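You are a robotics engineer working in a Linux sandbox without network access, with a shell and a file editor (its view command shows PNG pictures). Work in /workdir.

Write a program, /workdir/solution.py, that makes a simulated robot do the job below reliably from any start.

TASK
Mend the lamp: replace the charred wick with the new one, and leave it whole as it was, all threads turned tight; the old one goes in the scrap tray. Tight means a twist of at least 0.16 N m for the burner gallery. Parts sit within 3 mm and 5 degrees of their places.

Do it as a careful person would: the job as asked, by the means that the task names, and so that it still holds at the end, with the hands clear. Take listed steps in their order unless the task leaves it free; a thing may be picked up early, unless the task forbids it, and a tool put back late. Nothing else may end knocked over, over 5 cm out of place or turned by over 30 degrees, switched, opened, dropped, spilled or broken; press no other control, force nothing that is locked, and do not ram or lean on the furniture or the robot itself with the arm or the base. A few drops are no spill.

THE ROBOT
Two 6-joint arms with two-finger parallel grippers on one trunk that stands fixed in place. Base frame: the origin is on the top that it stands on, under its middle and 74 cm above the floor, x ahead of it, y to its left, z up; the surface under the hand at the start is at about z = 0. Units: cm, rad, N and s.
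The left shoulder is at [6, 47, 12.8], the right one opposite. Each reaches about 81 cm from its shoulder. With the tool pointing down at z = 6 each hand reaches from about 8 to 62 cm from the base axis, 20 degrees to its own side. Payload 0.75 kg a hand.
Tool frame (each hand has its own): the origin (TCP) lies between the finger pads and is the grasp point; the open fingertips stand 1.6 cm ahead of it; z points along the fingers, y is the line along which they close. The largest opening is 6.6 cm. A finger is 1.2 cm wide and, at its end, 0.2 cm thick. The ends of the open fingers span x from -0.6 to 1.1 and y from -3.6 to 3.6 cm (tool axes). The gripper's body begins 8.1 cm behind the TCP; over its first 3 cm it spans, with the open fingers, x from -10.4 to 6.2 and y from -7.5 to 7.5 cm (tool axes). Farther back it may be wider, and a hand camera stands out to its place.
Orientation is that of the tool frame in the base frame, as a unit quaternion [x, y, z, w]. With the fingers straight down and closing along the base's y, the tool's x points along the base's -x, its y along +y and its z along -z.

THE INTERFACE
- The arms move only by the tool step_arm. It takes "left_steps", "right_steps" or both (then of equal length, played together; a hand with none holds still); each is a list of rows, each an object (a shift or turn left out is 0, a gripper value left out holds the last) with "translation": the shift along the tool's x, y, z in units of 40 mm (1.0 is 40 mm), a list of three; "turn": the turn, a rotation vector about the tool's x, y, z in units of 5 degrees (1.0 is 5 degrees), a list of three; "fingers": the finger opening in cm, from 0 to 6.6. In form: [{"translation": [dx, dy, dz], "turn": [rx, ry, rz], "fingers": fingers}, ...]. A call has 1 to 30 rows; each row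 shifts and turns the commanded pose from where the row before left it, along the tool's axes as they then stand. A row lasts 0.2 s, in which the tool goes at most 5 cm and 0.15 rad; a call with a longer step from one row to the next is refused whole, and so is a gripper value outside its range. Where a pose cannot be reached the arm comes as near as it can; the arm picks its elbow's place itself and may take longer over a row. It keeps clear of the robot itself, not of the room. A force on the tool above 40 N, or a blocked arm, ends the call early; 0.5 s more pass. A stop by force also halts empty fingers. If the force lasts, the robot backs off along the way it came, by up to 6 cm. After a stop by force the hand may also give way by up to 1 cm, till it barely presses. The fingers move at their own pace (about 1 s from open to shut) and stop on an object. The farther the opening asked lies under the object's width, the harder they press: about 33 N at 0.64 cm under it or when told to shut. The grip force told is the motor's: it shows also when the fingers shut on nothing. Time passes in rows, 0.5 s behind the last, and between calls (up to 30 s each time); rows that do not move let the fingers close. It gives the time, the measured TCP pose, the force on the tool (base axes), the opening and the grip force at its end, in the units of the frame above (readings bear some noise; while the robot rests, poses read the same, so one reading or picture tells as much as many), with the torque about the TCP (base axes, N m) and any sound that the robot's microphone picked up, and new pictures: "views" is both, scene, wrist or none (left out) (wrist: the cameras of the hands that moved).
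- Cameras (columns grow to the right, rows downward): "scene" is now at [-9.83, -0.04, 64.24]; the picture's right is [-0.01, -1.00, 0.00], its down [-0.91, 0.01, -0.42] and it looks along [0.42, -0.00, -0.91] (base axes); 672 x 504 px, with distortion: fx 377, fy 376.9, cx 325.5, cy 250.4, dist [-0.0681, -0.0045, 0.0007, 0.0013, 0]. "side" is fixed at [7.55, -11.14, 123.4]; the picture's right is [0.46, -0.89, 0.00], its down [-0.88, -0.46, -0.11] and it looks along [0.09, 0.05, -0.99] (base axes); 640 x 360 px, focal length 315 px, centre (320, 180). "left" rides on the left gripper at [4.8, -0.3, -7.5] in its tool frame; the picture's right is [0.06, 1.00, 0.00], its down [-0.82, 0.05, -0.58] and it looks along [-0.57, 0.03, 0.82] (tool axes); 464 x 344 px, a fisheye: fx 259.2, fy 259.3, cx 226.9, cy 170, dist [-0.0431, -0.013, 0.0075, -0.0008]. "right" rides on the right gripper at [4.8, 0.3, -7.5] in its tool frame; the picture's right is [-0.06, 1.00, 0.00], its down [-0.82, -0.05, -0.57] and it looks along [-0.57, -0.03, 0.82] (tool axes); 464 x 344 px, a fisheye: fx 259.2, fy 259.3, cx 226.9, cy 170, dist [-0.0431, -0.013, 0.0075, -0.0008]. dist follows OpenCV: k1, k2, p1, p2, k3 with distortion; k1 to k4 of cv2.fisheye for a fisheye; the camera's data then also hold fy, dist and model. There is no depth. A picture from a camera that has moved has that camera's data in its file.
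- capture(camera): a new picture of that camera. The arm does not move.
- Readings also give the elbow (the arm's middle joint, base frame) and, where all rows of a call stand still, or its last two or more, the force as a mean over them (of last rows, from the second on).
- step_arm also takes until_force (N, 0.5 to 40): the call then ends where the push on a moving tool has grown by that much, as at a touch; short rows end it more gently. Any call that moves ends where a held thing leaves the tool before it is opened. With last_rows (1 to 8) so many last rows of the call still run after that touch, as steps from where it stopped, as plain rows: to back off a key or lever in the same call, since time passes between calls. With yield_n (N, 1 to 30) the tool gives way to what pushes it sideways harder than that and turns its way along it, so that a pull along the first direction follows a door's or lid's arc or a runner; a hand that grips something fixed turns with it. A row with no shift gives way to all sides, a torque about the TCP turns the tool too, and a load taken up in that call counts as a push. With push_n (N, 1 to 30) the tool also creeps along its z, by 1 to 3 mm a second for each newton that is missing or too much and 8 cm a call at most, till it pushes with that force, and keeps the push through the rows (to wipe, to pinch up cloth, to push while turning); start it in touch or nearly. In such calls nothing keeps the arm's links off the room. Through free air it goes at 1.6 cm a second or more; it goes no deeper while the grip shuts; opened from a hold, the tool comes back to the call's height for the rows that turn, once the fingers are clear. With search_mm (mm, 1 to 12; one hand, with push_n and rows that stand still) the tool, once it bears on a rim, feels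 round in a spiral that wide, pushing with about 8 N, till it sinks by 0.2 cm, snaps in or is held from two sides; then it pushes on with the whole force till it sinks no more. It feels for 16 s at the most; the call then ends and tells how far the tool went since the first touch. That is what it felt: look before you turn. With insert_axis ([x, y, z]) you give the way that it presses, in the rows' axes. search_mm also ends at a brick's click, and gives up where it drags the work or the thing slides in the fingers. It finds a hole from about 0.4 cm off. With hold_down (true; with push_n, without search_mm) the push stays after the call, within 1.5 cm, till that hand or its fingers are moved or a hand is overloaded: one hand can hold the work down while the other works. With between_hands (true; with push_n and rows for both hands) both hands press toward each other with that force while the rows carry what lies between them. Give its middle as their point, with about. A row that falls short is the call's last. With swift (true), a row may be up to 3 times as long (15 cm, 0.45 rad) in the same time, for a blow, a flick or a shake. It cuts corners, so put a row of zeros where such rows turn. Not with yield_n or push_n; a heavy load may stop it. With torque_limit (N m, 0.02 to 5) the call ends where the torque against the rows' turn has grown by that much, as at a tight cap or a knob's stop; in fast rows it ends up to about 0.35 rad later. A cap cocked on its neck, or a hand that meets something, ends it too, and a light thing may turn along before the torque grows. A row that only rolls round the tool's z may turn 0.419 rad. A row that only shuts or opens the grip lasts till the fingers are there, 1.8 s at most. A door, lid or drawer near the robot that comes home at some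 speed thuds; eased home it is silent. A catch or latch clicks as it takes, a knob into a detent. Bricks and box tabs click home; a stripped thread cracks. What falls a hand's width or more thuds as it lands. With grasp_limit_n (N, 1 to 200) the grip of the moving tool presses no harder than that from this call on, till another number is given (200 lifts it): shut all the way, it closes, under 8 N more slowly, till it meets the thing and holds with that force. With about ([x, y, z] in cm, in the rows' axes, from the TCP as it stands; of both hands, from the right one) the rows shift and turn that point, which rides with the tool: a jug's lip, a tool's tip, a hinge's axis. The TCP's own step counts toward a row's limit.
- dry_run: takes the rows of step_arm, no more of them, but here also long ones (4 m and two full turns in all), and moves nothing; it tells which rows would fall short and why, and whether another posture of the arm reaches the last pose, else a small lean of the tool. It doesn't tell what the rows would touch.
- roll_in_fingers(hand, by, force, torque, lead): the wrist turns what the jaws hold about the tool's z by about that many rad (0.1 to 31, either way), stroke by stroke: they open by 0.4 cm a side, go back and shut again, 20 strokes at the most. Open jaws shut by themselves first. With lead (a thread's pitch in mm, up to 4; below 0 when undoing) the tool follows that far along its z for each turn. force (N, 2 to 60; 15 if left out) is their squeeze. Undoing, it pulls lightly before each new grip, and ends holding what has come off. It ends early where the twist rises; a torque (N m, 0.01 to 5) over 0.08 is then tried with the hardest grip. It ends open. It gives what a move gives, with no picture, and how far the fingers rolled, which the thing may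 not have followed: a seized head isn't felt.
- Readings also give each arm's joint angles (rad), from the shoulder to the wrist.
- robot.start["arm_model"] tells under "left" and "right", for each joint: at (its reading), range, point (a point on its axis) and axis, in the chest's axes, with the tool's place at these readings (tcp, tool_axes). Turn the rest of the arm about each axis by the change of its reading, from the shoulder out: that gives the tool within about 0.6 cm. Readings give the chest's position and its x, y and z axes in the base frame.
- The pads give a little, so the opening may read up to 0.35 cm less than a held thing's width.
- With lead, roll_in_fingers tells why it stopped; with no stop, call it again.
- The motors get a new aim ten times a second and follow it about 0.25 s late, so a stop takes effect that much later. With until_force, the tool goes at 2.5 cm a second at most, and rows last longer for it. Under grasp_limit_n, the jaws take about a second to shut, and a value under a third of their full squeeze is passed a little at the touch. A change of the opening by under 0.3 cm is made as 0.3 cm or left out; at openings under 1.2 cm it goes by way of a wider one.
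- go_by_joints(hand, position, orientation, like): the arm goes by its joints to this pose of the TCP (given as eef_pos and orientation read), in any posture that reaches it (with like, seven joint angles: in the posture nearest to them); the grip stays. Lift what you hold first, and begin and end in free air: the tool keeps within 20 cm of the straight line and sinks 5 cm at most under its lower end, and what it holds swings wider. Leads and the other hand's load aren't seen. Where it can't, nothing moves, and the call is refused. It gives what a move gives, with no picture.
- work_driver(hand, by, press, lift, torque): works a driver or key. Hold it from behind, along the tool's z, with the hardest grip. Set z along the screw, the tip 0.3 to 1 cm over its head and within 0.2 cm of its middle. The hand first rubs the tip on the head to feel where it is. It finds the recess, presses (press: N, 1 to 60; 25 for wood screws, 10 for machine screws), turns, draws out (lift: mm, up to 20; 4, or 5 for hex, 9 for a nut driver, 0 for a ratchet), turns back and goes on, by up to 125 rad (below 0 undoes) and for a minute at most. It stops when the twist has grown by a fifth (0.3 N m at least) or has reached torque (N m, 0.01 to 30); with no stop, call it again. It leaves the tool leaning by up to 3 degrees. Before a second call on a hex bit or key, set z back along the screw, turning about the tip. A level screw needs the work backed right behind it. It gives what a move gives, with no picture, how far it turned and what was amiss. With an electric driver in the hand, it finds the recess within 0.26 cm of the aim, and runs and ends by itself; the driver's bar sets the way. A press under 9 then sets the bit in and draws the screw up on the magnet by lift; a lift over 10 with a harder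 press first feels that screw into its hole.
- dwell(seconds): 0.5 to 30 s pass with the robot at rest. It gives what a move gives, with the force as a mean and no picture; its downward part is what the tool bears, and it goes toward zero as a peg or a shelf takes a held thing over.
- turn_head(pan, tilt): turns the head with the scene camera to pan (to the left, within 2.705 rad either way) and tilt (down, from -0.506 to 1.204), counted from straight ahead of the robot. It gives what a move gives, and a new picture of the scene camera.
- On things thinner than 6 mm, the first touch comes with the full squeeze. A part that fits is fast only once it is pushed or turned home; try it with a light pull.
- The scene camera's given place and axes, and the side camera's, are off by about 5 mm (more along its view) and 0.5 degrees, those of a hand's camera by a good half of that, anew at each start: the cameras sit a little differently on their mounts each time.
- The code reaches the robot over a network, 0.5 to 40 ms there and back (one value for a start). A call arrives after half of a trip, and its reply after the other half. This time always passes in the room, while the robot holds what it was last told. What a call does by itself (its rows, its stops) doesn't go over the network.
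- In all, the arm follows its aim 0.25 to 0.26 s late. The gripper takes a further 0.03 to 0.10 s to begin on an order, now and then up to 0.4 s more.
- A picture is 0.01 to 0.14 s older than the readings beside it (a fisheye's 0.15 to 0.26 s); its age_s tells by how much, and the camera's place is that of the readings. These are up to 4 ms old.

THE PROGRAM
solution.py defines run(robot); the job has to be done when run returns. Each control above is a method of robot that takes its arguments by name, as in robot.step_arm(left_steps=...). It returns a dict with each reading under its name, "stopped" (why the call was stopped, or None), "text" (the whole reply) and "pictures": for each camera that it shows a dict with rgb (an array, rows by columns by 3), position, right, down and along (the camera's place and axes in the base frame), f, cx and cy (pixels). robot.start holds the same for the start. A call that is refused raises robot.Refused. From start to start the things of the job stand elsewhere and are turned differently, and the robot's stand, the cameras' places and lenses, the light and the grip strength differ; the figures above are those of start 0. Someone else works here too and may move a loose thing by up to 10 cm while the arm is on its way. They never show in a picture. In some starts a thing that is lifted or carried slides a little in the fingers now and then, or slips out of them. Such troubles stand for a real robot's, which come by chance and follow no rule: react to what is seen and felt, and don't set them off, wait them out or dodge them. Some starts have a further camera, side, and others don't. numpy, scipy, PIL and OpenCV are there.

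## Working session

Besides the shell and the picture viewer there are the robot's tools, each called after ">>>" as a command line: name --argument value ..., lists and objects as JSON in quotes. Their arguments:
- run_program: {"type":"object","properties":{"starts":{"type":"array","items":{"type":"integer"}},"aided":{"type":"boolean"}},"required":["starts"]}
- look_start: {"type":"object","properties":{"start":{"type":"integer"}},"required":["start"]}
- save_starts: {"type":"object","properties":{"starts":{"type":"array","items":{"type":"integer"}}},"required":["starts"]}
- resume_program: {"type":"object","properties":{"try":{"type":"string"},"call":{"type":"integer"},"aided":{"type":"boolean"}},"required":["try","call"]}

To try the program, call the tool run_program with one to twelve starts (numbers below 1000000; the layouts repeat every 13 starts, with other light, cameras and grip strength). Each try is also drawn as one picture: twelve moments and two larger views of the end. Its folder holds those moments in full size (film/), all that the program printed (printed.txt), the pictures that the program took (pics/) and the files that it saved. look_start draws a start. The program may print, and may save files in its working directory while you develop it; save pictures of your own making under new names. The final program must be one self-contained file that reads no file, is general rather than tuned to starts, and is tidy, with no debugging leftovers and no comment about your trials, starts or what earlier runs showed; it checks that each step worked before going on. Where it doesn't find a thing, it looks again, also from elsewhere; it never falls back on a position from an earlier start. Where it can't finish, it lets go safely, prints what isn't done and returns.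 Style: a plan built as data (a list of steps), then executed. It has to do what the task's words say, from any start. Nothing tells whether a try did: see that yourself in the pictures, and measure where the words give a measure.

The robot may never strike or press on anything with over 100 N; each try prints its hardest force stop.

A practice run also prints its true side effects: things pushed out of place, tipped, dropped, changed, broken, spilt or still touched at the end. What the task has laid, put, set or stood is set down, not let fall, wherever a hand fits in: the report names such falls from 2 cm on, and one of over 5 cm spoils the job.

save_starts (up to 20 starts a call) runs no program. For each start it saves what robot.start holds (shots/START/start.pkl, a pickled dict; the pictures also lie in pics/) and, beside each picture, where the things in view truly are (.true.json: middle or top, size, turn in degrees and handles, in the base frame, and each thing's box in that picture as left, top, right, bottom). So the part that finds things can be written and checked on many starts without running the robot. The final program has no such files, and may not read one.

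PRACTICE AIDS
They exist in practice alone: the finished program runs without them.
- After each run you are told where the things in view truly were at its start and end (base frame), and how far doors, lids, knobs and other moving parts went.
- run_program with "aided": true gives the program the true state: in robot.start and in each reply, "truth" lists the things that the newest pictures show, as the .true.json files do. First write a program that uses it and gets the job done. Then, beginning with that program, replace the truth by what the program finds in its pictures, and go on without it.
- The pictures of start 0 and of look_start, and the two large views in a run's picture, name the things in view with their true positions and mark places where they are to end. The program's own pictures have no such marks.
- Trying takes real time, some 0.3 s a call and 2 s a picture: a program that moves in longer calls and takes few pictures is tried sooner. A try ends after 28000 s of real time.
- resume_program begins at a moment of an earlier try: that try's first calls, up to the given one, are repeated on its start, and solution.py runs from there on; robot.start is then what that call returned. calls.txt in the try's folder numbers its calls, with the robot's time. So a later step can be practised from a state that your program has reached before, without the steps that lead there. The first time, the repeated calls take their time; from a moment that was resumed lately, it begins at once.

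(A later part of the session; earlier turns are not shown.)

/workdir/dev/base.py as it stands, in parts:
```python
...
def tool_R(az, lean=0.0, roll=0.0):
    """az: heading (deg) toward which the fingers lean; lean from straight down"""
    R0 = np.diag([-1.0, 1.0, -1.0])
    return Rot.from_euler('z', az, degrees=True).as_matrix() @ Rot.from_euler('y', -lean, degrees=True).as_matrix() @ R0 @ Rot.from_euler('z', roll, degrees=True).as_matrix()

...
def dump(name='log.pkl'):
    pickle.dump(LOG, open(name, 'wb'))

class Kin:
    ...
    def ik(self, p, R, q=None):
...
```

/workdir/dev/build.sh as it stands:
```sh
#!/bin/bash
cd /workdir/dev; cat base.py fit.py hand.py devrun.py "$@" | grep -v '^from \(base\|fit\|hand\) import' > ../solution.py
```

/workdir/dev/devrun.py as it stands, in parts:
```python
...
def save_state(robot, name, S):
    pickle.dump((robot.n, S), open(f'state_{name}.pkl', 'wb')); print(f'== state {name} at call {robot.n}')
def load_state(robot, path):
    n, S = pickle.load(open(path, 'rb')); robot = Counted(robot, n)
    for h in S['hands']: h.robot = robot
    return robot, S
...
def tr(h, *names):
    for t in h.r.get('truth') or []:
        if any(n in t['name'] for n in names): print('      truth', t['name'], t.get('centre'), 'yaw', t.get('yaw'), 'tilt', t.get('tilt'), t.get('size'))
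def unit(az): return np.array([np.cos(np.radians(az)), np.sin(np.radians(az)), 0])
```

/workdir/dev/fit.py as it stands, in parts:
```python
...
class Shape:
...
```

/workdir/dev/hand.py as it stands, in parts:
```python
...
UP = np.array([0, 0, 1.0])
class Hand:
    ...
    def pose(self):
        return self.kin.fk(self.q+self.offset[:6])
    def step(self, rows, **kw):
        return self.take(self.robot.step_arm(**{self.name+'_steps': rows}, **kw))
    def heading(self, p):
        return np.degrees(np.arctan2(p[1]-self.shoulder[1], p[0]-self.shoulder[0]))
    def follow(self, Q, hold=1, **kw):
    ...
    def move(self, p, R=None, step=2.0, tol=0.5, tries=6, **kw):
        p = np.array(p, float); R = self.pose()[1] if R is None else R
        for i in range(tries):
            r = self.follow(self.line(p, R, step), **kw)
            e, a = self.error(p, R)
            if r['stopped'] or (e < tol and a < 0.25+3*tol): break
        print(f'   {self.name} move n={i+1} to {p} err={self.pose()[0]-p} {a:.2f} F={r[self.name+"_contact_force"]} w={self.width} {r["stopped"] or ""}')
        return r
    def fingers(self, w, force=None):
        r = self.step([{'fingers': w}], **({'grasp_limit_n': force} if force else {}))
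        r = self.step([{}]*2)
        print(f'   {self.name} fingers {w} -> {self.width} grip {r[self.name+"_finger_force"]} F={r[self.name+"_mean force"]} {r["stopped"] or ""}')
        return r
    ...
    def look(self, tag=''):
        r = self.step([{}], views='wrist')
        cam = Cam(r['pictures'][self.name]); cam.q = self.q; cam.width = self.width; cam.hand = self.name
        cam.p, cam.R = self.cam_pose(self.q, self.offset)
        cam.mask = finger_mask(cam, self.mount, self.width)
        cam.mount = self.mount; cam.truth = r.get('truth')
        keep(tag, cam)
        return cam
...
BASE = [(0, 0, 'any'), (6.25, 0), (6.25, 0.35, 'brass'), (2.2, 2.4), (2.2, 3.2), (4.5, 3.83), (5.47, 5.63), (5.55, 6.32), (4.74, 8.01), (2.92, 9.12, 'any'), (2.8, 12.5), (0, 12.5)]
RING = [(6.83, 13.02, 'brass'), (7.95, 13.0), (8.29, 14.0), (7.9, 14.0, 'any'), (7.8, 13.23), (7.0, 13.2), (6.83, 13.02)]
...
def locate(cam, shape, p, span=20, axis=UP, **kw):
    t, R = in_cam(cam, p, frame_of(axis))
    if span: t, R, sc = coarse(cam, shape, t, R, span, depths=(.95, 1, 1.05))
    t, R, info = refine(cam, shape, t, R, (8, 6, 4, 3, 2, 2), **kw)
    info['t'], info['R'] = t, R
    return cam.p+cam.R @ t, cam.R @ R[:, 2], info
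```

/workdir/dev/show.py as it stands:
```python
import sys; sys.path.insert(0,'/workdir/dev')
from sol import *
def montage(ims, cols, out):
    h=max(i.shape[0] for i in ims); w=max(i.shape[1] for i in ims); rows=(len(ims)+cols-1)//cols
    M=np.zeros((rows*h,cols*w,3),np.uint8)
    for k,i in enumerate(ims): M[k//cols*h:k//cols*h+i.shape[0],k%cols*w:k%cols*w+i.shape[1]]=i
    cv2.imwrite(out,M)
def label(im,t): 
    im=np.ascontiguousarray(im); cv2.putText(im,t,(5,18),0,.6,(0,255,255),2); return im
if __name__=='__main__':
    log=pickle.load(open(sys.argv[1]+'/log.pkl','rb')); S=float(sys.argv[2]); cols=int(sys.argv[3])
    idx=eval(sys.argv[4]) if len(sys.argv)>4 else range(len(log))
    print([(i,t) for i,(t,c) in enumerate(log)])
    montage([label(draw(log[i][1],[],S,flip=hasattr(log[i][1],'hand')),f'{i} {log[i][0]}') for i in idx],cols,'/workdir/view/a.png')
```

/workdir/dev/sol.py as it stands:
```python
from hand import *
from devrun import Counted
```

View /workdir/view/a.png

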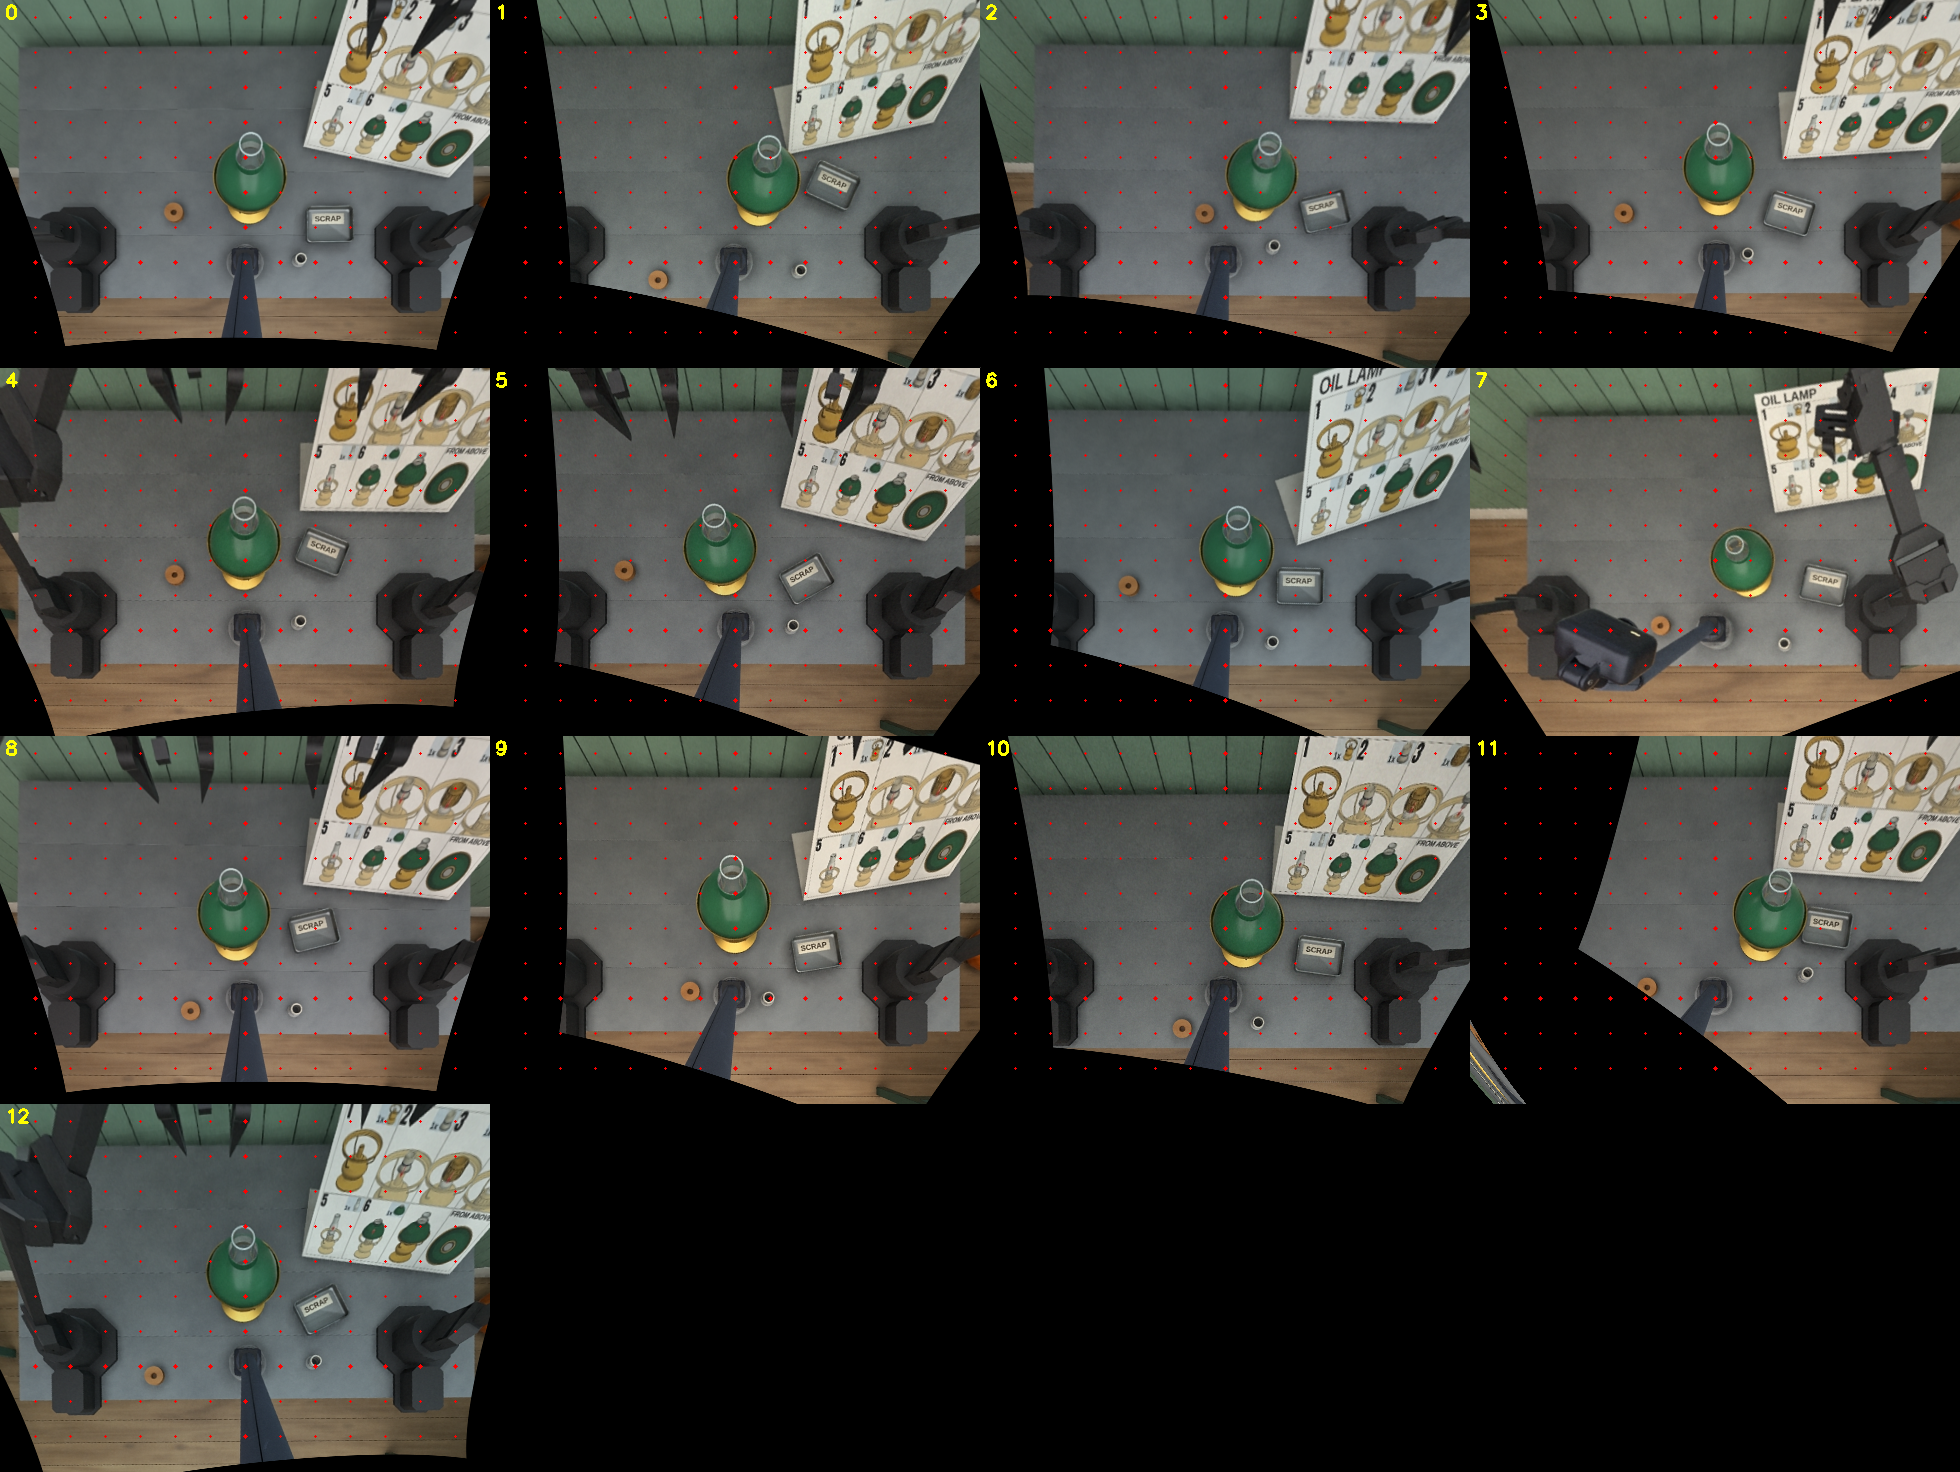

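```bash
cd /workdir && cat > dev/e10.py <<'EOF'
BARE = Shape(BASE, RING)
def swing(h, p, R, seed):
    q, err = h.kin.ik(np.array(p, float), R, seed); q = q-h.offset[:6]
    n = int(np.abs(q-h.q).max()/0.05)+1
    print('swing', np.degrees(h.q), np.degrees(q), err)
    h.follow([h.q+(q-h.q)*k/n for k in range(1, n+1)]); print('   got', np.degrees(h.q), h.r['stopped'])
def run(robot):
    robot, S = load_state(robot, '/workdir/runs/008_start0/state_chimney.pkl')
    L, Rt = S['hands']; lamp = S['lamp']
    try:
        h = L; az = h.heading(lamp)-8; u = unit(az); R = tool_R(az, 58); G = np.array([0.886, 0, 1.7])
        h.move(lamp-u*18+UP*24, tool_R(az, 20), tries=1)
        seed = h.q.copy(); seed[3:] = [0, -.5, 0]
        swing(h, lamp-u*14+UP*7-R @ G, R, seed)
        h.move(lamp-u*11+UP*4-R @ G, R, tol=.2)
        p, ax, info = locate(h.look('pre'), BARE, lamp, 20); print('lamp', p+3*ax, ax[:2]*57.3, info['n'], info['share'])
        p = p+3*ax-3*UP
        h.fingers(0)
        h.move(p-u*5.3+UP*1.8-R @ G, R, tol=.1, step=1)
        Rt.move(lamp-unit(Rt.heading(lamp))*10+[14, 0, 12], tool_R(100, 40), tries=1); Rt.look('hold')
        p0, R0 = h.pose()
        for k in range(9):
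            h.step([{'translation': (R0.T @ -UP*.25/4).tolist()}, {}, {}], views='wrist')
            print(k, h.pose()[0]-p0, h.r['left_mean force'], h.width, h.r['stopped']); tr(h, 'base')
        Rt.look('hold')
        save_state(robot, 'held', S)
        h = Rt; az = h.heading(lamp); u = unit(az)
        R = tool_R(az, 10); G = np.array([0.35, 0, 0.7])
        h.move(lamp-u*14+[6, 0, 22], R, tries=1)
        h.move(lamp-u*4+UP*20, R, tries=1)
        p, ax, info = locate(h.look('pre'), BARE, lamp, 10); print('lamp', p+14*ax, ax[:2]*57.3, info['n'], info['share'])
        p = p+14*ax-14*UP; S['p'] = p
        h.move(p+UP*18-R @ G, R, tol=.15); h.move(p+UP*15-R @ G, R, tol=.08, step=.7)
        h.look('at'); h.fingers(0, 200); h.look('shut')
        save_state(robot, 'grip', S)
        p0, R0 = h.pose()
        for k in range(10):
            h.step([{'translation': (R0.T @ UP*.25/4).tolist()}, {}, {}], views='wrist')
            print(k, h.pose()[0]-p0, h.r['right_mean force'], h.r['left_mean force'], h.width, h.r['stopped']); tr(h, 'spreader', 'base')
        h.look('lifted')
        save_state(robot, 'lifted', S)
    finally:
        dump()
EOF
dev/build.sh e10.py
```

```text
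(no output)
```

>>> resume_program --try "008_start0" --call 110 --aided true

```text
start 0: the program ran to its end; ended at 228 s after 50 calls; force stops 0; side effects: ol font is still touched; ol spreader is still touched; picture: runs/013_start0/film.png
truly, at the start (base frame, cm): lamp base middle [17.8, -1.2, 7.0], turned -109.0 degrees; new wick middle [1.2, -15.1, 1.8], turned -102.0 degrees; lamp chimney middle [17.8, -1.2, 17.9], turned -109.0 degrees; lamp shade middle [17.8, -1.2, 17.3], turned -109.0 degrees; flame spreader middle [17.8, -1.2, 13.9], turned -109.0 degrees; scrap top [10.9, -23.5, 0.4], turned -89.0 degrees; leaflet middle [38.3, -39.1, 13.3], turned -102.0 degrees; scrap tray middle [10.9, -23.5, 1.1], turned -89.0 degrees
truly, at the end (base frame, cm): lamp base middle [17.8, -1.4, 7.0], turned -110.0 degrees; new wick middle [1.2, -15.1, 1.8], turned -102.0 degrees; lamp chimney middle [32.0, 15.7, 6.8], turned -85.0 degrees; lamp shade middle [32.1, 31.9, 4.1], turned -63.0 degrees; burner gallery middle [17.8, -1.4, 11.2], turned -110.0 degrees; flame spreader middle [17.5, -1.4, 16.0], turned -109.0 degrees; charred wick middle [17.8, -1.4, 12.2], turned -110.0 degrees; scrap top [10.9, -23.5, 0.4], turned -89.0 degrees; wooden holder middle [14.5, 20.0, 0.8], turned -121.0 degrees; scrap tray middle [10.9, -23.5, 1.1], turned -89.0 degrees; leaflet middle [38.3, -39.1, 13.3], turned -102.0 degrees
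-4.9] w=6.6 
   right fingers 0 -> 3.38 grip 32.6 F=[1.52, 2.14, 0.14] 
== state grip at call 149
0 [-0.09  0.02  0.  ] [2.06, 4.99, -1.89] [-4.42, 15.81, 17.3] 3.38 None
      truth lamp base [17.8, -1.3, 7.0] yaw -109.0 tilt 0 [16.5, 16.5, 14.0]
      truth flame spreader [17.8, -1.3, 13.9] yaw -109.0 tilt 0 [3.6, 3.6, 3.3]
1 [-0.11 -0.05 -0.01] [0.38, -2.85, -9.04] [-3.84, 13.21, 15.76] 3.38 None
      truth lamp base [17.8, -1.3, 7.0] yaw -109.0 tilt 0 [16.5, 16.5, 14.0]
      truth flame spreader [17.8, -1.3, 13.9] yaw -109.0 tilt 0 [3.6, 3.6, 3.3]
   [152] step_arm {'views': 'wrist'} | t: 218.9 / heard: pop
2 [-0.14 -0.16  0.5 ] [0.54, -2.35, -6.2] [-3.33, 11.36, 13.88] 3.39 None
      truth lamp base [17.8, -1.4, 7.0] yaw -110.0 tilt 0 [16.5, 16.5, 14.0]
      truth flame spreader [17.7, -1.4, 14.4] yaw -110.0 tilt 0 [3.6, 3.6, 3.3]
3 [-0.09 -0.11  0.68] [0.33, -2.25, -6.03] [-3.44, 12.27, 14.55] 3.39 None
      truth lamp base [17.8, -1.4, 7.0] yaw -110.0 tilt 0 [16.5, 16.5, 14.0]
      truth flame spreader [17.7, -1.4, 14.5] yaw -110.0 tilt 0 [3.6, 3.6, 3.3]
4 [-0.08 -0.1   0.89] [0.87, -2.39, -5.74] [-3.37, 12.08, 14.6] 3.39 None
      truth lamp base [17.8, -1.4, 7.0] yaw -110.0 tilt 0 [16.5, 16.5, 14.0]
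      truth flame spreader [17.7, -1.4, 14.8] yaw -110.0 tilt 0 [3.6, 3.6, 3.3]
5 [-0.09 -0.14  1.12] [0.91, -2.05, -6.21] [-2.96, 11.98, 13.88] 3.39 None
      truth lamp base [17.8, -1.4, 7.0] yaw -110.0 tilt 0 [16.5, 16.5, 14.0]
      truth flame spreader [17.7, -1.4, 15.1] yaw -110.0 tilt 0 [3.6, 3.6, 3.3]
6 [-0.19 -0.13  1.33] [0.92, -0.2, -5.71] [-3.5, 11.62, 14.26] 3.39 None
      truth lamp base [17.8, -1.4, 7.0] yaw -110.0 tilt 0 [16.5, 16.5, 14.0]
      truth flame spreader [17.7, -1.4, 15.2] yaw -110.0 tilt 0 [3.6, 3.6, 3.3]
7 [-0.28 -0.14  1.46] [0.57, -0.12, -5.88] [-3.44, 11.87, 14.2] 3.39 None
      truth lamp base [17.8, -1.4, 7.0] yaw -110.0 tilt 0 [16.5, 16.5, 14.0]
      truth flame spreader [17.6, -1.4, 15.4] yaw -110.0 tilt 0 [3.6, 3.6, 3.3]
8 [-0.27 -0.11  1.73] [0.08, -0.32, -5.47] [-3.64, 11.25, 14.31] 3.39 None
      truth lamp base [17.8, -1.4, 7.0] yaw -110.0 tilt 0 [16.5, 16.5, 14.0]
      truth flame spreader [17.5, -1.4, 15.7] yaw -109.0 tilt 0 [3.6, 3.6, 3.3]
9 [-0.38 -0.17  2.05] [0.86, -0.09, -5.62] [-3.28, 11.16, 14.01] 3.39 None
      truth lamp base [17.8, -1.4, 7.0] yaw -110.0 tilt 0 [16.5, 16.5, 14.0]
      truth flame spreader [17.5, -1.4, 16.0] yaw -109.0 tilt 0 [3.6, 3.6, 3.3]
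== state lifted at call 160
```

```bash
cd /workdir && cat runs/013_start0/printed.txt | cut -c1-150 | sed 's/\[16.5, 16.5, 14.0\]//' | head -52; python3 dev/show.py runs/013_start0 1.0 4
```

```text
   left move n=1 to [16.   16.71 24.  ] err=[-0.19 -0.28  0.13] 0.73 F=[3.7, -6.6, 5.4] w=6.6 
swing [ 68.7  -20.4  110.7    6.3   69.61 -20.8 ] [ 61.93 -10.16 153.74 -43.66 -27.    25.24] 5.427933576713939e-05
   got [ 61.71 -10.43 153.78 -43.89 -26.87  25.5 ] None
   left move n=2 to [16.6  10.71  5.65] err=[ 0.07 -0.08  0.  ] 0.24 F=[-0.5, 4.0, -2.1] w=6.6 
lamp [17.94 -1.48  2.85] [ 0.11 -0.5 ] 193 0.5938461538461538
   left fingers 0 -> 0.0 grip 0.2 F=[-2.05, 2.74, 0.56] 
   left move n=4 to [17.31  4.76  3.3 ] err=[-0.05 -0.05  0.03] 0.49 F=[-3.4, 4.9, 0.2] w=0.0 
   right move n=1 to [ 29.31 -10.88  12.  ] err=[0.08 0.24 0.1 ] 0.43 F=[-7.7, -6.0, 0.1] w=6.6 
0 [ 0.12 -0.16  0.11] [-1.96, 4.2, 4.51] 0.0 None
      truth lamp base [17.8, -1.2, 7.0] yaw -109.0 tilt 0 
1 [ 0.1  -0.19  0.01] [-1.35, 3.27, 4.7] 0.0 None
      truth lamp base [17.8, -1.2, 7.0] yaw -109.0 tilt 0 
2 [ 0.17 -0.16 -0.21] [-1.85, 3.57, 4.85] 0.0 None
      truth lamp base [17.8, -1.2, 7.0] yaw -109.0 tilt 0 
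3 [ 0.21 -0.16 -0.52] [-1.33, 4.14, 4.78] 0.0 None
      truth lamp base [17.8, -1.2, 7.0] yaw -109.0 tilt 0 
4 [ 0.19 -0.2  -0.73] [-2.5, 4.99, 5.28] 0.0 None
      truth lamp base [17.8, -1.2, 7.0] yaw -109.0 tilt 0 
5 [ 0.24 -0.24 -0.77] [-3.36, 9.79, 9.88] 0.0 None
      truth lamp base [17.8, -1.2, 7.0] yaw -109.0 tilt 0 
6 [ 0.26 -0.31 -0.67] [-4.03, 11.82, 12.68] 0.0 None
      truth lamp base [17.8, -1.2, 7.0] yaw -109.0 tilt 0 
7 [ 0.31 -0.37 -0.69] [-4.94, 16.99, 16.86] 0.0 None
      truth lamp base [17.8, -1.2, 7.0] yaw -109.0 tilt 0 
8 [ 0.32 -0.43 -0.73] [-4.74, 18.95, 20.0] 0.0 None
      truth lamp base [17.8, -1.2, 7.0] yaw -109.0 tilt 0 
== state held at call 134
   right move n=1 to [ 20.31 -14.76  22.  ] err=[-0.14 -0.48 -0.44] 0.53 F=[0.4, 0.1, -5.6] w=6.6 
   right move n=1 to [16.8  -5.07 20.  ] err=[-0.07  0.09  0.19] 0.75 F=[-0.9, -9.3, -5.1] w=6.6 
lamp [17.67 -1.2  13.97] [0.12 0.85] 195 0.9848484848484849
   right move n=2 to [17.72 -0.99 18.72] err=[0.1  0.06 0.06] 0.39 F=[-0.7, -7.7, -2.5] w=6.6 
   right move n=6 to [17.72 -0.99 15.72] err=[-0.09 -0.23 -0.19] 0.83 F=[-0.9, -3.4, -4.9] w=6.6 
   right fingers 0 -> 3.38 grip 32.6 F=[1.52, 2.14, 0.14] 
== state grip at call 149
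0 [-0.09  0.02  0.  ] [2.06, 4.99, -1.89] [-4.42, 15.81, 17.3] 3.38 None
      truth lamp base [17.8, -1.3, 7.0] yaw -109.0 tilt 0 
      truth flame spreader [17.8, -1.3, 13.9] yaw -109.0 tilt 0 [3.6, 3.6, 3.3]
1 [-0.11 -0.05 -0.01] [0.38, -2.85, -9.04] [-3.84, 13.21, 15.76] 3.38 None
      truth lamp base [17.8, -1.3, 7.0] yaw -109.0 tilt 0 
      truth flame spreader [17.8, -1.3, 13.9] yaw -109.0 tilt 0 [3.6, 3.6, 3.3]
   [152] step_arm {'views': 'wrist'} | t: 218.9 / heard: pop
2 [-0.14 -0.16  0.5 ] [0.54, -2.35, -6.2] [-3.33, 11.36, 13.88] 3.39 None
      truth lamp base [17.8, -1.4, 7.0] yaw -110.0 tilt 0 
      truth flame spreader [17.7, -1.4, 14.4] yaw -110.0 tilt 0 [3.6, 3.6, 3.3]
3 [-0.09 -0.11  0.68] [0.33, -2.25, -6.03] [-3.44, 12.27, 14.55] 3.39 None
      truth lamp base [17.8, -1.4, 7.0] yaw -110.0 tilt 0 
      truth flame spreader [17.7, -1.4, 14.5] yaw -110.0 tilt 0 [3.6, 3.6, 3.3]
4 [-0.08 -0.1   0.89] [0.87, -2.39, -5.74] [-3.37, 12.08, 14.6] 3.39 None
      truth lamp base [17.8, -1.4, 7.0] yaw -110.0 tilt 0 
      truth flame spreader [17.7, -1.4, 14.8] yaw -110.0 tilt 0 [3.6, 3.6, 3.3]
5 [-0.09 -0.14  1.12] [0.91, -2.05, -6.21] [-2.96, 11.98, 13.88] 3.39 None
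      truth lamp base [17.8, -1.4, 7.0] yaw -110.0 tilt 0 
[(0, 'pre'), (1, 'hold'), (2, 'hold'), (3, 'pre'), (4, 'at'), (5, 'shut'), (6, 'lifted')]
```

View /workdir/view/a.png

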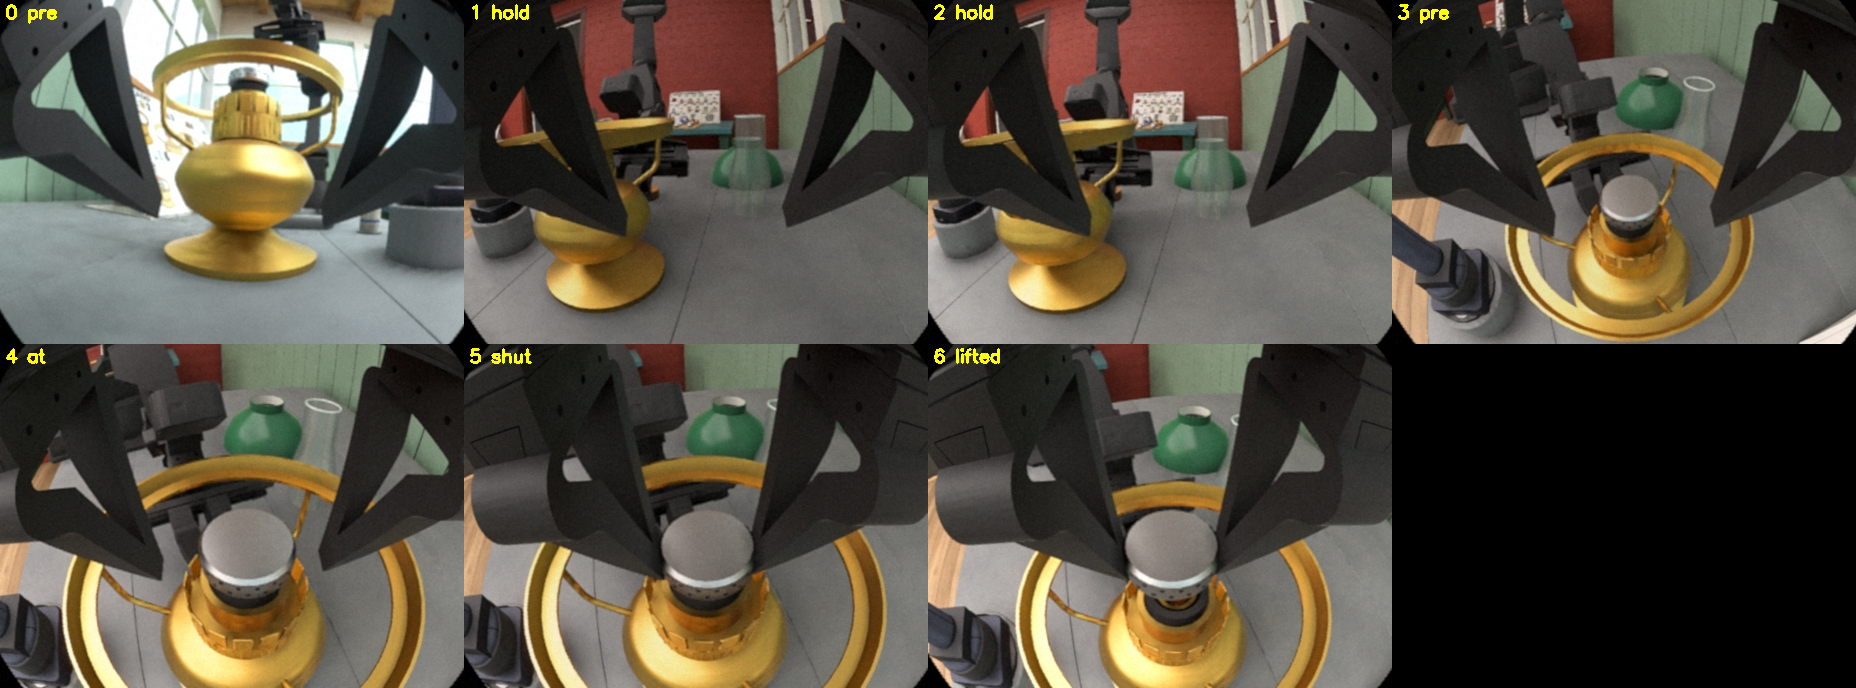

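```bash
cd /workdir && cat > dev/e11.py <<'EOF'
BARE = Shape(BASE, RING)
def creep(h, d, n, *names):
    p0, R0 = h.pose()
    for k in range(n):
        h.step([{'translation': (R0.T @ np.array(d)/4).tolist()}, {}, {}], views='wrist')
        print(k, h.pose()[0], h.r[h.name+'_mean force'], h.width, h.r['stopped'] or '', [(t['centre'], t['yaw'], t['tilt']) for t in h.r['truth'] if any(n in t['name'] for n in names)])
def run(robot):
    robot, S = load_state(robot, '/workdir/runs/013_start0/state_grip.pkl')
    L, Rt = S['hands']; lamp = S['lamp']; p = S['p']
    try:
        h = Rt; p0, R0 = h.pose()
        creep(h, [0, 0, .1], 9, 'spreader')
        h.fingers(6.6); h.look('loose'); tr(h, 'spreader')
        h.fingers(0, 12); creep(h, [0, 0, .2], 4, 'spreader')
        creep(h, [0, 0, -.15], 14, 'spreader')
        creep(h, [0, 0, .15], 5, 'spreader'); h.fingers(0, 200); creep(h, [0, 0, .15], 8, 'spreader')
        h.move(p0+UP*5, R0, tol=.2, step=.5); h.look('out')
        for dz in (6,):
            h.move(p0+[16, 4, 5], R0); L.look('side')
        h.move([36, -3, 5], R0); h.look('spreader'); h.fingers(6.6); h.look('dropped'); h.move([36, -3, 8], R0); h.look('dropped'); tr(h, 'spreader')
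        h.move([30, -8, 24], R0)
        az = h.heading(lamp); u = unit(az)
        for back, z, lean in [(10, 17, 30), (5, 19, 10), (0, 17, 0)]:
            h.move(lamp-u*back+UP*z, tool_R(az, lean), tries=1); cam = h.look('gallery')
        save_state(robot, 'gallery', S)
    finally:
        dump()
EOF
dev/build.sh e11.py
```

```text
(no output)
```

>>> resume_program --try "013_start0" --call 149 --aided true

```text
start 0: the program ran to its end; ended at 299 s after 68 calls; force stops 0; side effects: ol font is still touched; picture: runs/014_start0/film.png
truly, at the start (base frame, cm): lamp base middle [17.8, -1.2, 7.0], turned -109.0 degrees; new wick middle [1.2, -15.1, 1.8], turned -102.0 degrees; lamp chimney middle [17.8, -1.2, 17.9], turned -109.0 degrees; lamp shade middle [17.8, -1.2, 17.3], turned -109.0 degrees; flame spreader middle [17.8, -1.2, 13.9], turned -109.0 degrees; scrap top [10.9, -23.5, 0.4], turned -89.0 degrees; leaflet middle [38.3, -39.1, 13.3], turned -102.0 degrees; scrap tray middle [10.9, -23.5, 1.1], turned -89.0 degrees
truly, at the end (base frame, cm): lamp base middle [17.8, -1.7, 7.0], turned -112.0 degrees; new wick middle [1.2, -15.1, 1.8], turned -102.0 degrees; lamp chimney middle [32.0, 15.7, 6.8], turned -85.0 degrees; lamp shade middle [32.1, 31.9, 4.1], turned -63.0 degrees; burner gallery middle [17.8, -1.7, 11.2], turned -112.0 degrees; flame spreader middle [35.9, -2.8, 1.7], turned -113.0 degrees; charred wick middle [17.8, -1.7, 12.2], turned -112.0 degrees; scrap top [10.9, -23.5, 0.4], turned -89.0 degrees; wooden holder middle [14.5, 20.0, 0.8], turned -121.0 degrees; scrap tray middle [10.9, -23.5, 1.1], turned -89.0 degrees; leaflet middle [38.3, -39.1, 13.3], turned -102.0 degrees
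, 8.08] 3.44  [([17.8, -1.5, 13.9], -111.0, 0)]
10 [17.82 -1.25 16.56] [1.01, 1.94, 8.66] 3.44  [([17.8, -1.5, 13.9], -111.0, 0)]
11 [17.83 -1.24 16.51] [0.96, 2.51, 9.19] 3.44  [([17.8, -1.5, 13.9], -111.0, 0)]
12 [17.84 -1.19 16.46] [1.37, 1.95, 9.49] 3.44  [([17.8, -1.5, 13.9], -111.0, 0)]
13 [17.85 -1.14 16.54] [1.36, 0.91, 9.82] 3.44  [([17.8, -1.5, 13.9], -111.0, 0)]
0 [17.85 -1.14 16.54] [0.89, -2.6, 7.64] 3.44  [([17.8, -1.5, 13.9], -111.0, 0)]
1 [17.85 -1.14 16.54] [0.28, -4.12, 5.01] 3.44  [([17.8, -1.5, 13.9], -111.0, 0)]
2 [17.85 -1.14 16.54] [-0.55, -7.45, 0.73] 3.44  [([17.8, -1.5, 13.9], -111.0, 0)]
3 [17.85 -1.14 16.44] [-0.91, -9.97, -3.53] 3.44  [([17.8, -1.5, 13.9], -111.0, 0)]
4 [17.85 -1.15 16.47] [-1.23, -11.08, -5.02] 3.44  [([17.8, -1.5, 13.9], -111.0, 0)]
   right fingers 0 -> 3.39 grip 31.4 F=[-1.17, -10.82, -5.51] 
0 [17.82 -1.14 16.46] [-1.57, -12.72, -7.16] 3.39  [([17.8, -1.6, 13.9], -111.0, 0)]
1 [17.82 -1.14 16.45] [-1.43, -12.26, -8.54] 3.39  [([17.8, -1.6, 13.9], -111.0, 0)]
2 [17.85 -1.17 16.44] [1.15, -3.59, -5.8] 3.39  [([17.8, -1.6, 13.9], -111.0, 0)]
3 [17.81 -1.16 16.44] [0.56, -4.57, -9.45] 3.39  [([17.8, -1.6, 13.9], -111.0, 0)]
4 [17.81 -1.15 16.5 ] [0.45, -6.27, -11.36] 3.39  [([17.8, -1.6, 13.9], -111.0, 0)]
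5 [17.85 -1.16 16.5 ] [-0.1, -8.35, -12.94] 3.39  [([17.8, -1.6, 13.9], -111.0, 0)]
6 [17.84 -1.17 16.51] [-0.28, -9.88, -16.28] 3.39  [([17.8, -1.6, 13.9], -111.0, 0)]
7 [17.83 -1.21 16.51] [-0.4, -9.55, -17.34] 3.39  [([17.8, -1.6, 13.9], -111.0, 0)]
   [197] step_arm {} | t: 273.3 / heard: pop
   right move n=4 to [17.8  -1.17 20.7 ] err=[-0.06  0.13  0.02] 0.40 F=[1.2, 2.1, 4.9] w=3.38 
   right move n=1 to [33.8   2.83 20.7 ] err=[-0.16  0.04 -0.32] 0.58 F=[-6.3, -12.8, -3.0] w=3.38 
   right move n=1 to [36. -3.  5.] err=[-0.06  0.21 -0.43] 0.46 F=[4.4, 9.5, 1.1] w=3.38 
   right fingers 6.6 -> 6.58 grip 0.1 F=[1.16, 2.78, -0.19] 
   right move n=1 to [36. -3.  8.] err=[0.16 0.14 0.17] 0.54 F=[-1.0, -0.8, -5.6] w=6.58 
      truth flame spreader [35.9, -2.8, 1.7] yaw -113.0 tilt 0 [3.6, 3.6, 3.3]
   right move n=1 to [30. -8. 24.] err=[ 0.01 -0.27  0.12] 0.59 F=[0.7, -0.4, -5.6] w=6.58 
   right move n=1 to [ 15.31 -10.88  17.  ] err=[-0.25 -0.42 -0.06] 1.22 F=[3.1, 8.6, 1.1] w=6.58 
   right move n=1 to [16.55 -6.04 19.  ] err=[0.08 0.21 0.23] 0.53 F=[-2.3, -9.7, -4.0] w=6.58 
   right move n=1 to [17.8 -1.2 17. ] err=[ 0.25  0.16 -0.14] 0.70 F=[-2.8, -12.9, -4.3] w=6.58 
== state gallery at call 217
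```

```bash
cd /workdir && cat runs/014_start0/printed.txt | cut -c1-150 | head -52; python3 dev/show.py runs/014_start0 1.4 3 "[0,1,4,5,6,7,8]"
```

```text
0 [17.71 -1.15 15.7 ] [1.98, 2.38, -0.4] 3.38  [([17.8, -1.3, 13.9], -109.0, 0)]
1 [17.71 -1.15 15.7 ] [1.34, 0.43, -3.68] 3.38  [([17.8, -1.3, 13.9], -109.0, 0)]
2 [17.7  -1.18 15.69] [1.4, -0.14, -5.86] 3.38  [([17.8, -1.3, 13.9], -109.0, 0)]
3 [17.7  -1.18 15.69] [1.54, -0.14, -5.73] 3.38  [([17.8, -1.3, 13.9], -109.0, 0)]
4 [17.69 -1.22 15.68] [0.35, -5.35, -9.2] 3.38  [([17.8, -1.3, 13.9], -110.0, 0)]
5 [17.78 -1.25 15.65] [-0.06, -6.76, -11.77] 3.38  [([17.8, -1.4, 13.9], -110.0, 0)]
6 [17.76 -1.33 15.63] [0.31, -5.51, -12.18] 3.38  [([17.8, -1.4, 13.9], -110.0, 0)]
7 [17.75 -1.37 15.63] [0.76, -3.34, -11.02] 3.38  [([17.8, -1.4, 13.9], -110.0, 0)]
8 [17.75 -1.4  15.65] [-0.51, -8.88, -14.72] 3.38  [([17.8, -1.5, 13.9], -111.0, 0)]
   right fingers 6.6 -> 6.58 grip 0.1 F=[0.51, -1.22, -5.07] 
      truth flame spreader [17.8, -1.5, 13.9] yaw -111.0 tilt 0 [3.6, 3.6, 3.3]
   right fingers 0 -> 3.44 grip 9.2 F=[0.82, 0.02, -0.52] 
0 [17.76 -1.21 16.4 ] [0.17, -1.94, -2.85] 3.44  [([17.8, -1.5, 13.9], -111.0, 0)]
1 [17.75 -1.22 16.43] [0.2, -4.5, -6.46] 3.44  [([17.8, -1.5, 13.9], -111.0, 0)]
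2 [17.83 -1.29 16.54] [0.27, -4.16, -7.58] 3.44  [([17.8, -1.5, 13.9], -111.0, 0)]
3 [17.81 -1.3  16.6 ] [0.77, -3.7, -7.67] 3.44  [([17.8, -1.5, 13.9], -111.0, 0)]
0 [17.8  -1.35 16.62] [0.69, -4.67, -8.49] 3.44  [([17.8, -1.5, 13.9], -111.0, 0)]
1 [17.8  -1.35 16.62] [0.38, -1.13, -8.19] 3.44  [([17.8, -1.5, 13.9], -111.0, 0)]
2 [17.8  -1.35 16.62] [0.23, -2.16, -6.51] 3.44  [([17.8, -1.5, 13.9], -111.0, 0)]
3 [17.8  -1.35 16.62] [1.77, 4.78, -0.14] 3.44  [([17.8, -1.5, 13.9], -111.0, 0)]
4 [17.8  -1.35 16.62] [1.75, 3.18, 0.62] 3.44  [([17.8, -1.5, 13.9], -111.0, 0)]
5 [17.8  -1.34 16.59] [1.58, 4.01, 2.88] 3.44  [([17.8, -1.5, 13.9], -111.0, 0)]
6 [17.8  -1.34 16.66] [1.66, 4.63, 6.14] 3.44  [([17.8, -1.5, 13.9], -111.0, 0)]
7 [17.8  -1.35 16.6 ] [1.06, 3.4, 6.97] 3.44  [([17.8, -1.5, 13.9], -111.0, 0)]
8 [17.81 -1.31 16.68] [1.1, 3.28, 7.29] 3.44  [([17.8, -1.5, 13.9], -111.0, 0)]
9 [17.81 -1.3  16.61] [1.39, 2.85, 8.08] 3.44  [([17.8, -1.5, 13.9], -111.0, 0)]
10 [17.82 -1.25 16.56] [1.01, 1.94, 8.66] 3.44  [([17.8, -1.5, 13.9], -111.0, 0)]
11 [17.83 -1.24 16.51] [0.96, 2.51, 9.19] 3.44  [([17.8, -1.5, 13.9], -111.0, 0)]
12 [17.84 -1.19 16.46] [1.37, 1.95, 9.49] 3.44  [([17.8, -1.5, 13.9], -111.0, 0)]
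13 [17.85 -1.14 16.54] [1.36, 0.91, 9.82] 3.44  [([17.8, -1.5, 13.9], -111.0, 0)]
0 [17.85 -1.14 16.54] [0.89, -2.6, 7.64] 3.44  [([17.8, -1.5, 13.9], -111.0, 0)]
1 [17.85 -1.14 16.54] [0.28, -4.12, 5.01] 3.44  [([17.8, -1.5, 13.9], -111.0, 0)]
2 [17.85 -1.14 16.54] [-0.55, -7.45, 0.73] 3.44  [([17.8, -1.5, 13.9], -111.0, 0)]
3 [17.85 -1.14 16.44] [-0.91, -9.97, -3.53] 3.44  [([17.8, -1.5, 13.9], -111.0, 0)]
4 [17.85 -1.15 16.47] [-1.23, -11.08, -5.02] 3.44  [([17.8, -1.5, 13.9], -111.0, 0)]
   right fingers 0 -> 3.39 grip 31.4 F=[-1.17, -10.82, -5.51] 
0 [17.82 -1.14 16.46] [-1.57, -12.72, -7.16] 3.39  [([17.8, -1.6, 13.9], -111.0, 0)]
1 [17.82 -1.14 16.45] [-1.43, -12.26, -8.54] 3.39  [([17.8, -1.6, 13.9], -111.0, 0)]
2 [17.85 -1.17 16.44] [1.15, -3.59, -5.8] 3.39  [([17.8, -1.6, 13.9], -111.0, 0)]
3 [17.81 -1.16 16.44] [0.56, -4.57, -9.45] 3.39  [([17.8, -1.6, 13.9], -111.0, 0)]
4 [17.81 -1.15 16.5 ] [0.45, -6.27, -11.36] 3.39  [([17.8, -1.6, 13.9], -111.0, 0)]
5 [17.85 -1.16 16.5 ] [-0.1, -8.35, -12.94] 3.39  [([17.8, -1.6, 13.9], -111.0, 0)]
6 [17.84 -1.17 16.51] [-0.28, -9.88, -16.28] 3.39  [([17.8, -1.6, 13.9], -111.0, 0)]
7 [17.83 -1.21 16.51] [-0.4, -9.55, -17.34] 3.39  [([17.8, -1.6, 13.9], -111.0, 0)]
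   [197] step_arm {} | t: 273.3 / heard: pop
   right move n=4 to [17.8  -1.17 20.7 ] err=[-0.06  0.13  0.02] 0.40 F=[1.2, 2.1, 4.9] w=3.38 
   right move n=1 to [33.8   2.83 20.7 ] err=[-0.16  0.04 -0.32] 0.58 F=[-6.3, -12.8, -3.0] w=3.38 
   right move n=1 to [36. -3.  5.] err=[-0.06  0.21 -0.43] 0.46 F=[4.4, 9.5, 1.1] w=3.38 
   right fingers 6.6 -> 6.58 grip 0.1 F=[1.16, 2.78, -0.19] 
   right move n=1 to [36. -3.  8.] err=[0.16 0.14 0.17] 0.54 F=[-1.0, -0.8, -5.6] w=6.58 
      truth flame spreader [35.9, -2.8, 1.7] yaw -113.0 tilt 0 [3.6, 3.6, 3.3]
   right move n=1 to [30. -8. 24.] err=[ 0.01 -0.27  0.12] 0.59 F=[0.7, -0.4, -5.6] w=6.58 
[(0, 'loose'), (1, 'out'), (2, 'side'), (3, 'spreader'), (4, 'dropped'), (5, 'dropped'), (6, 'gallery'), (7, 'gallery'), (8, 'gallery')]
```

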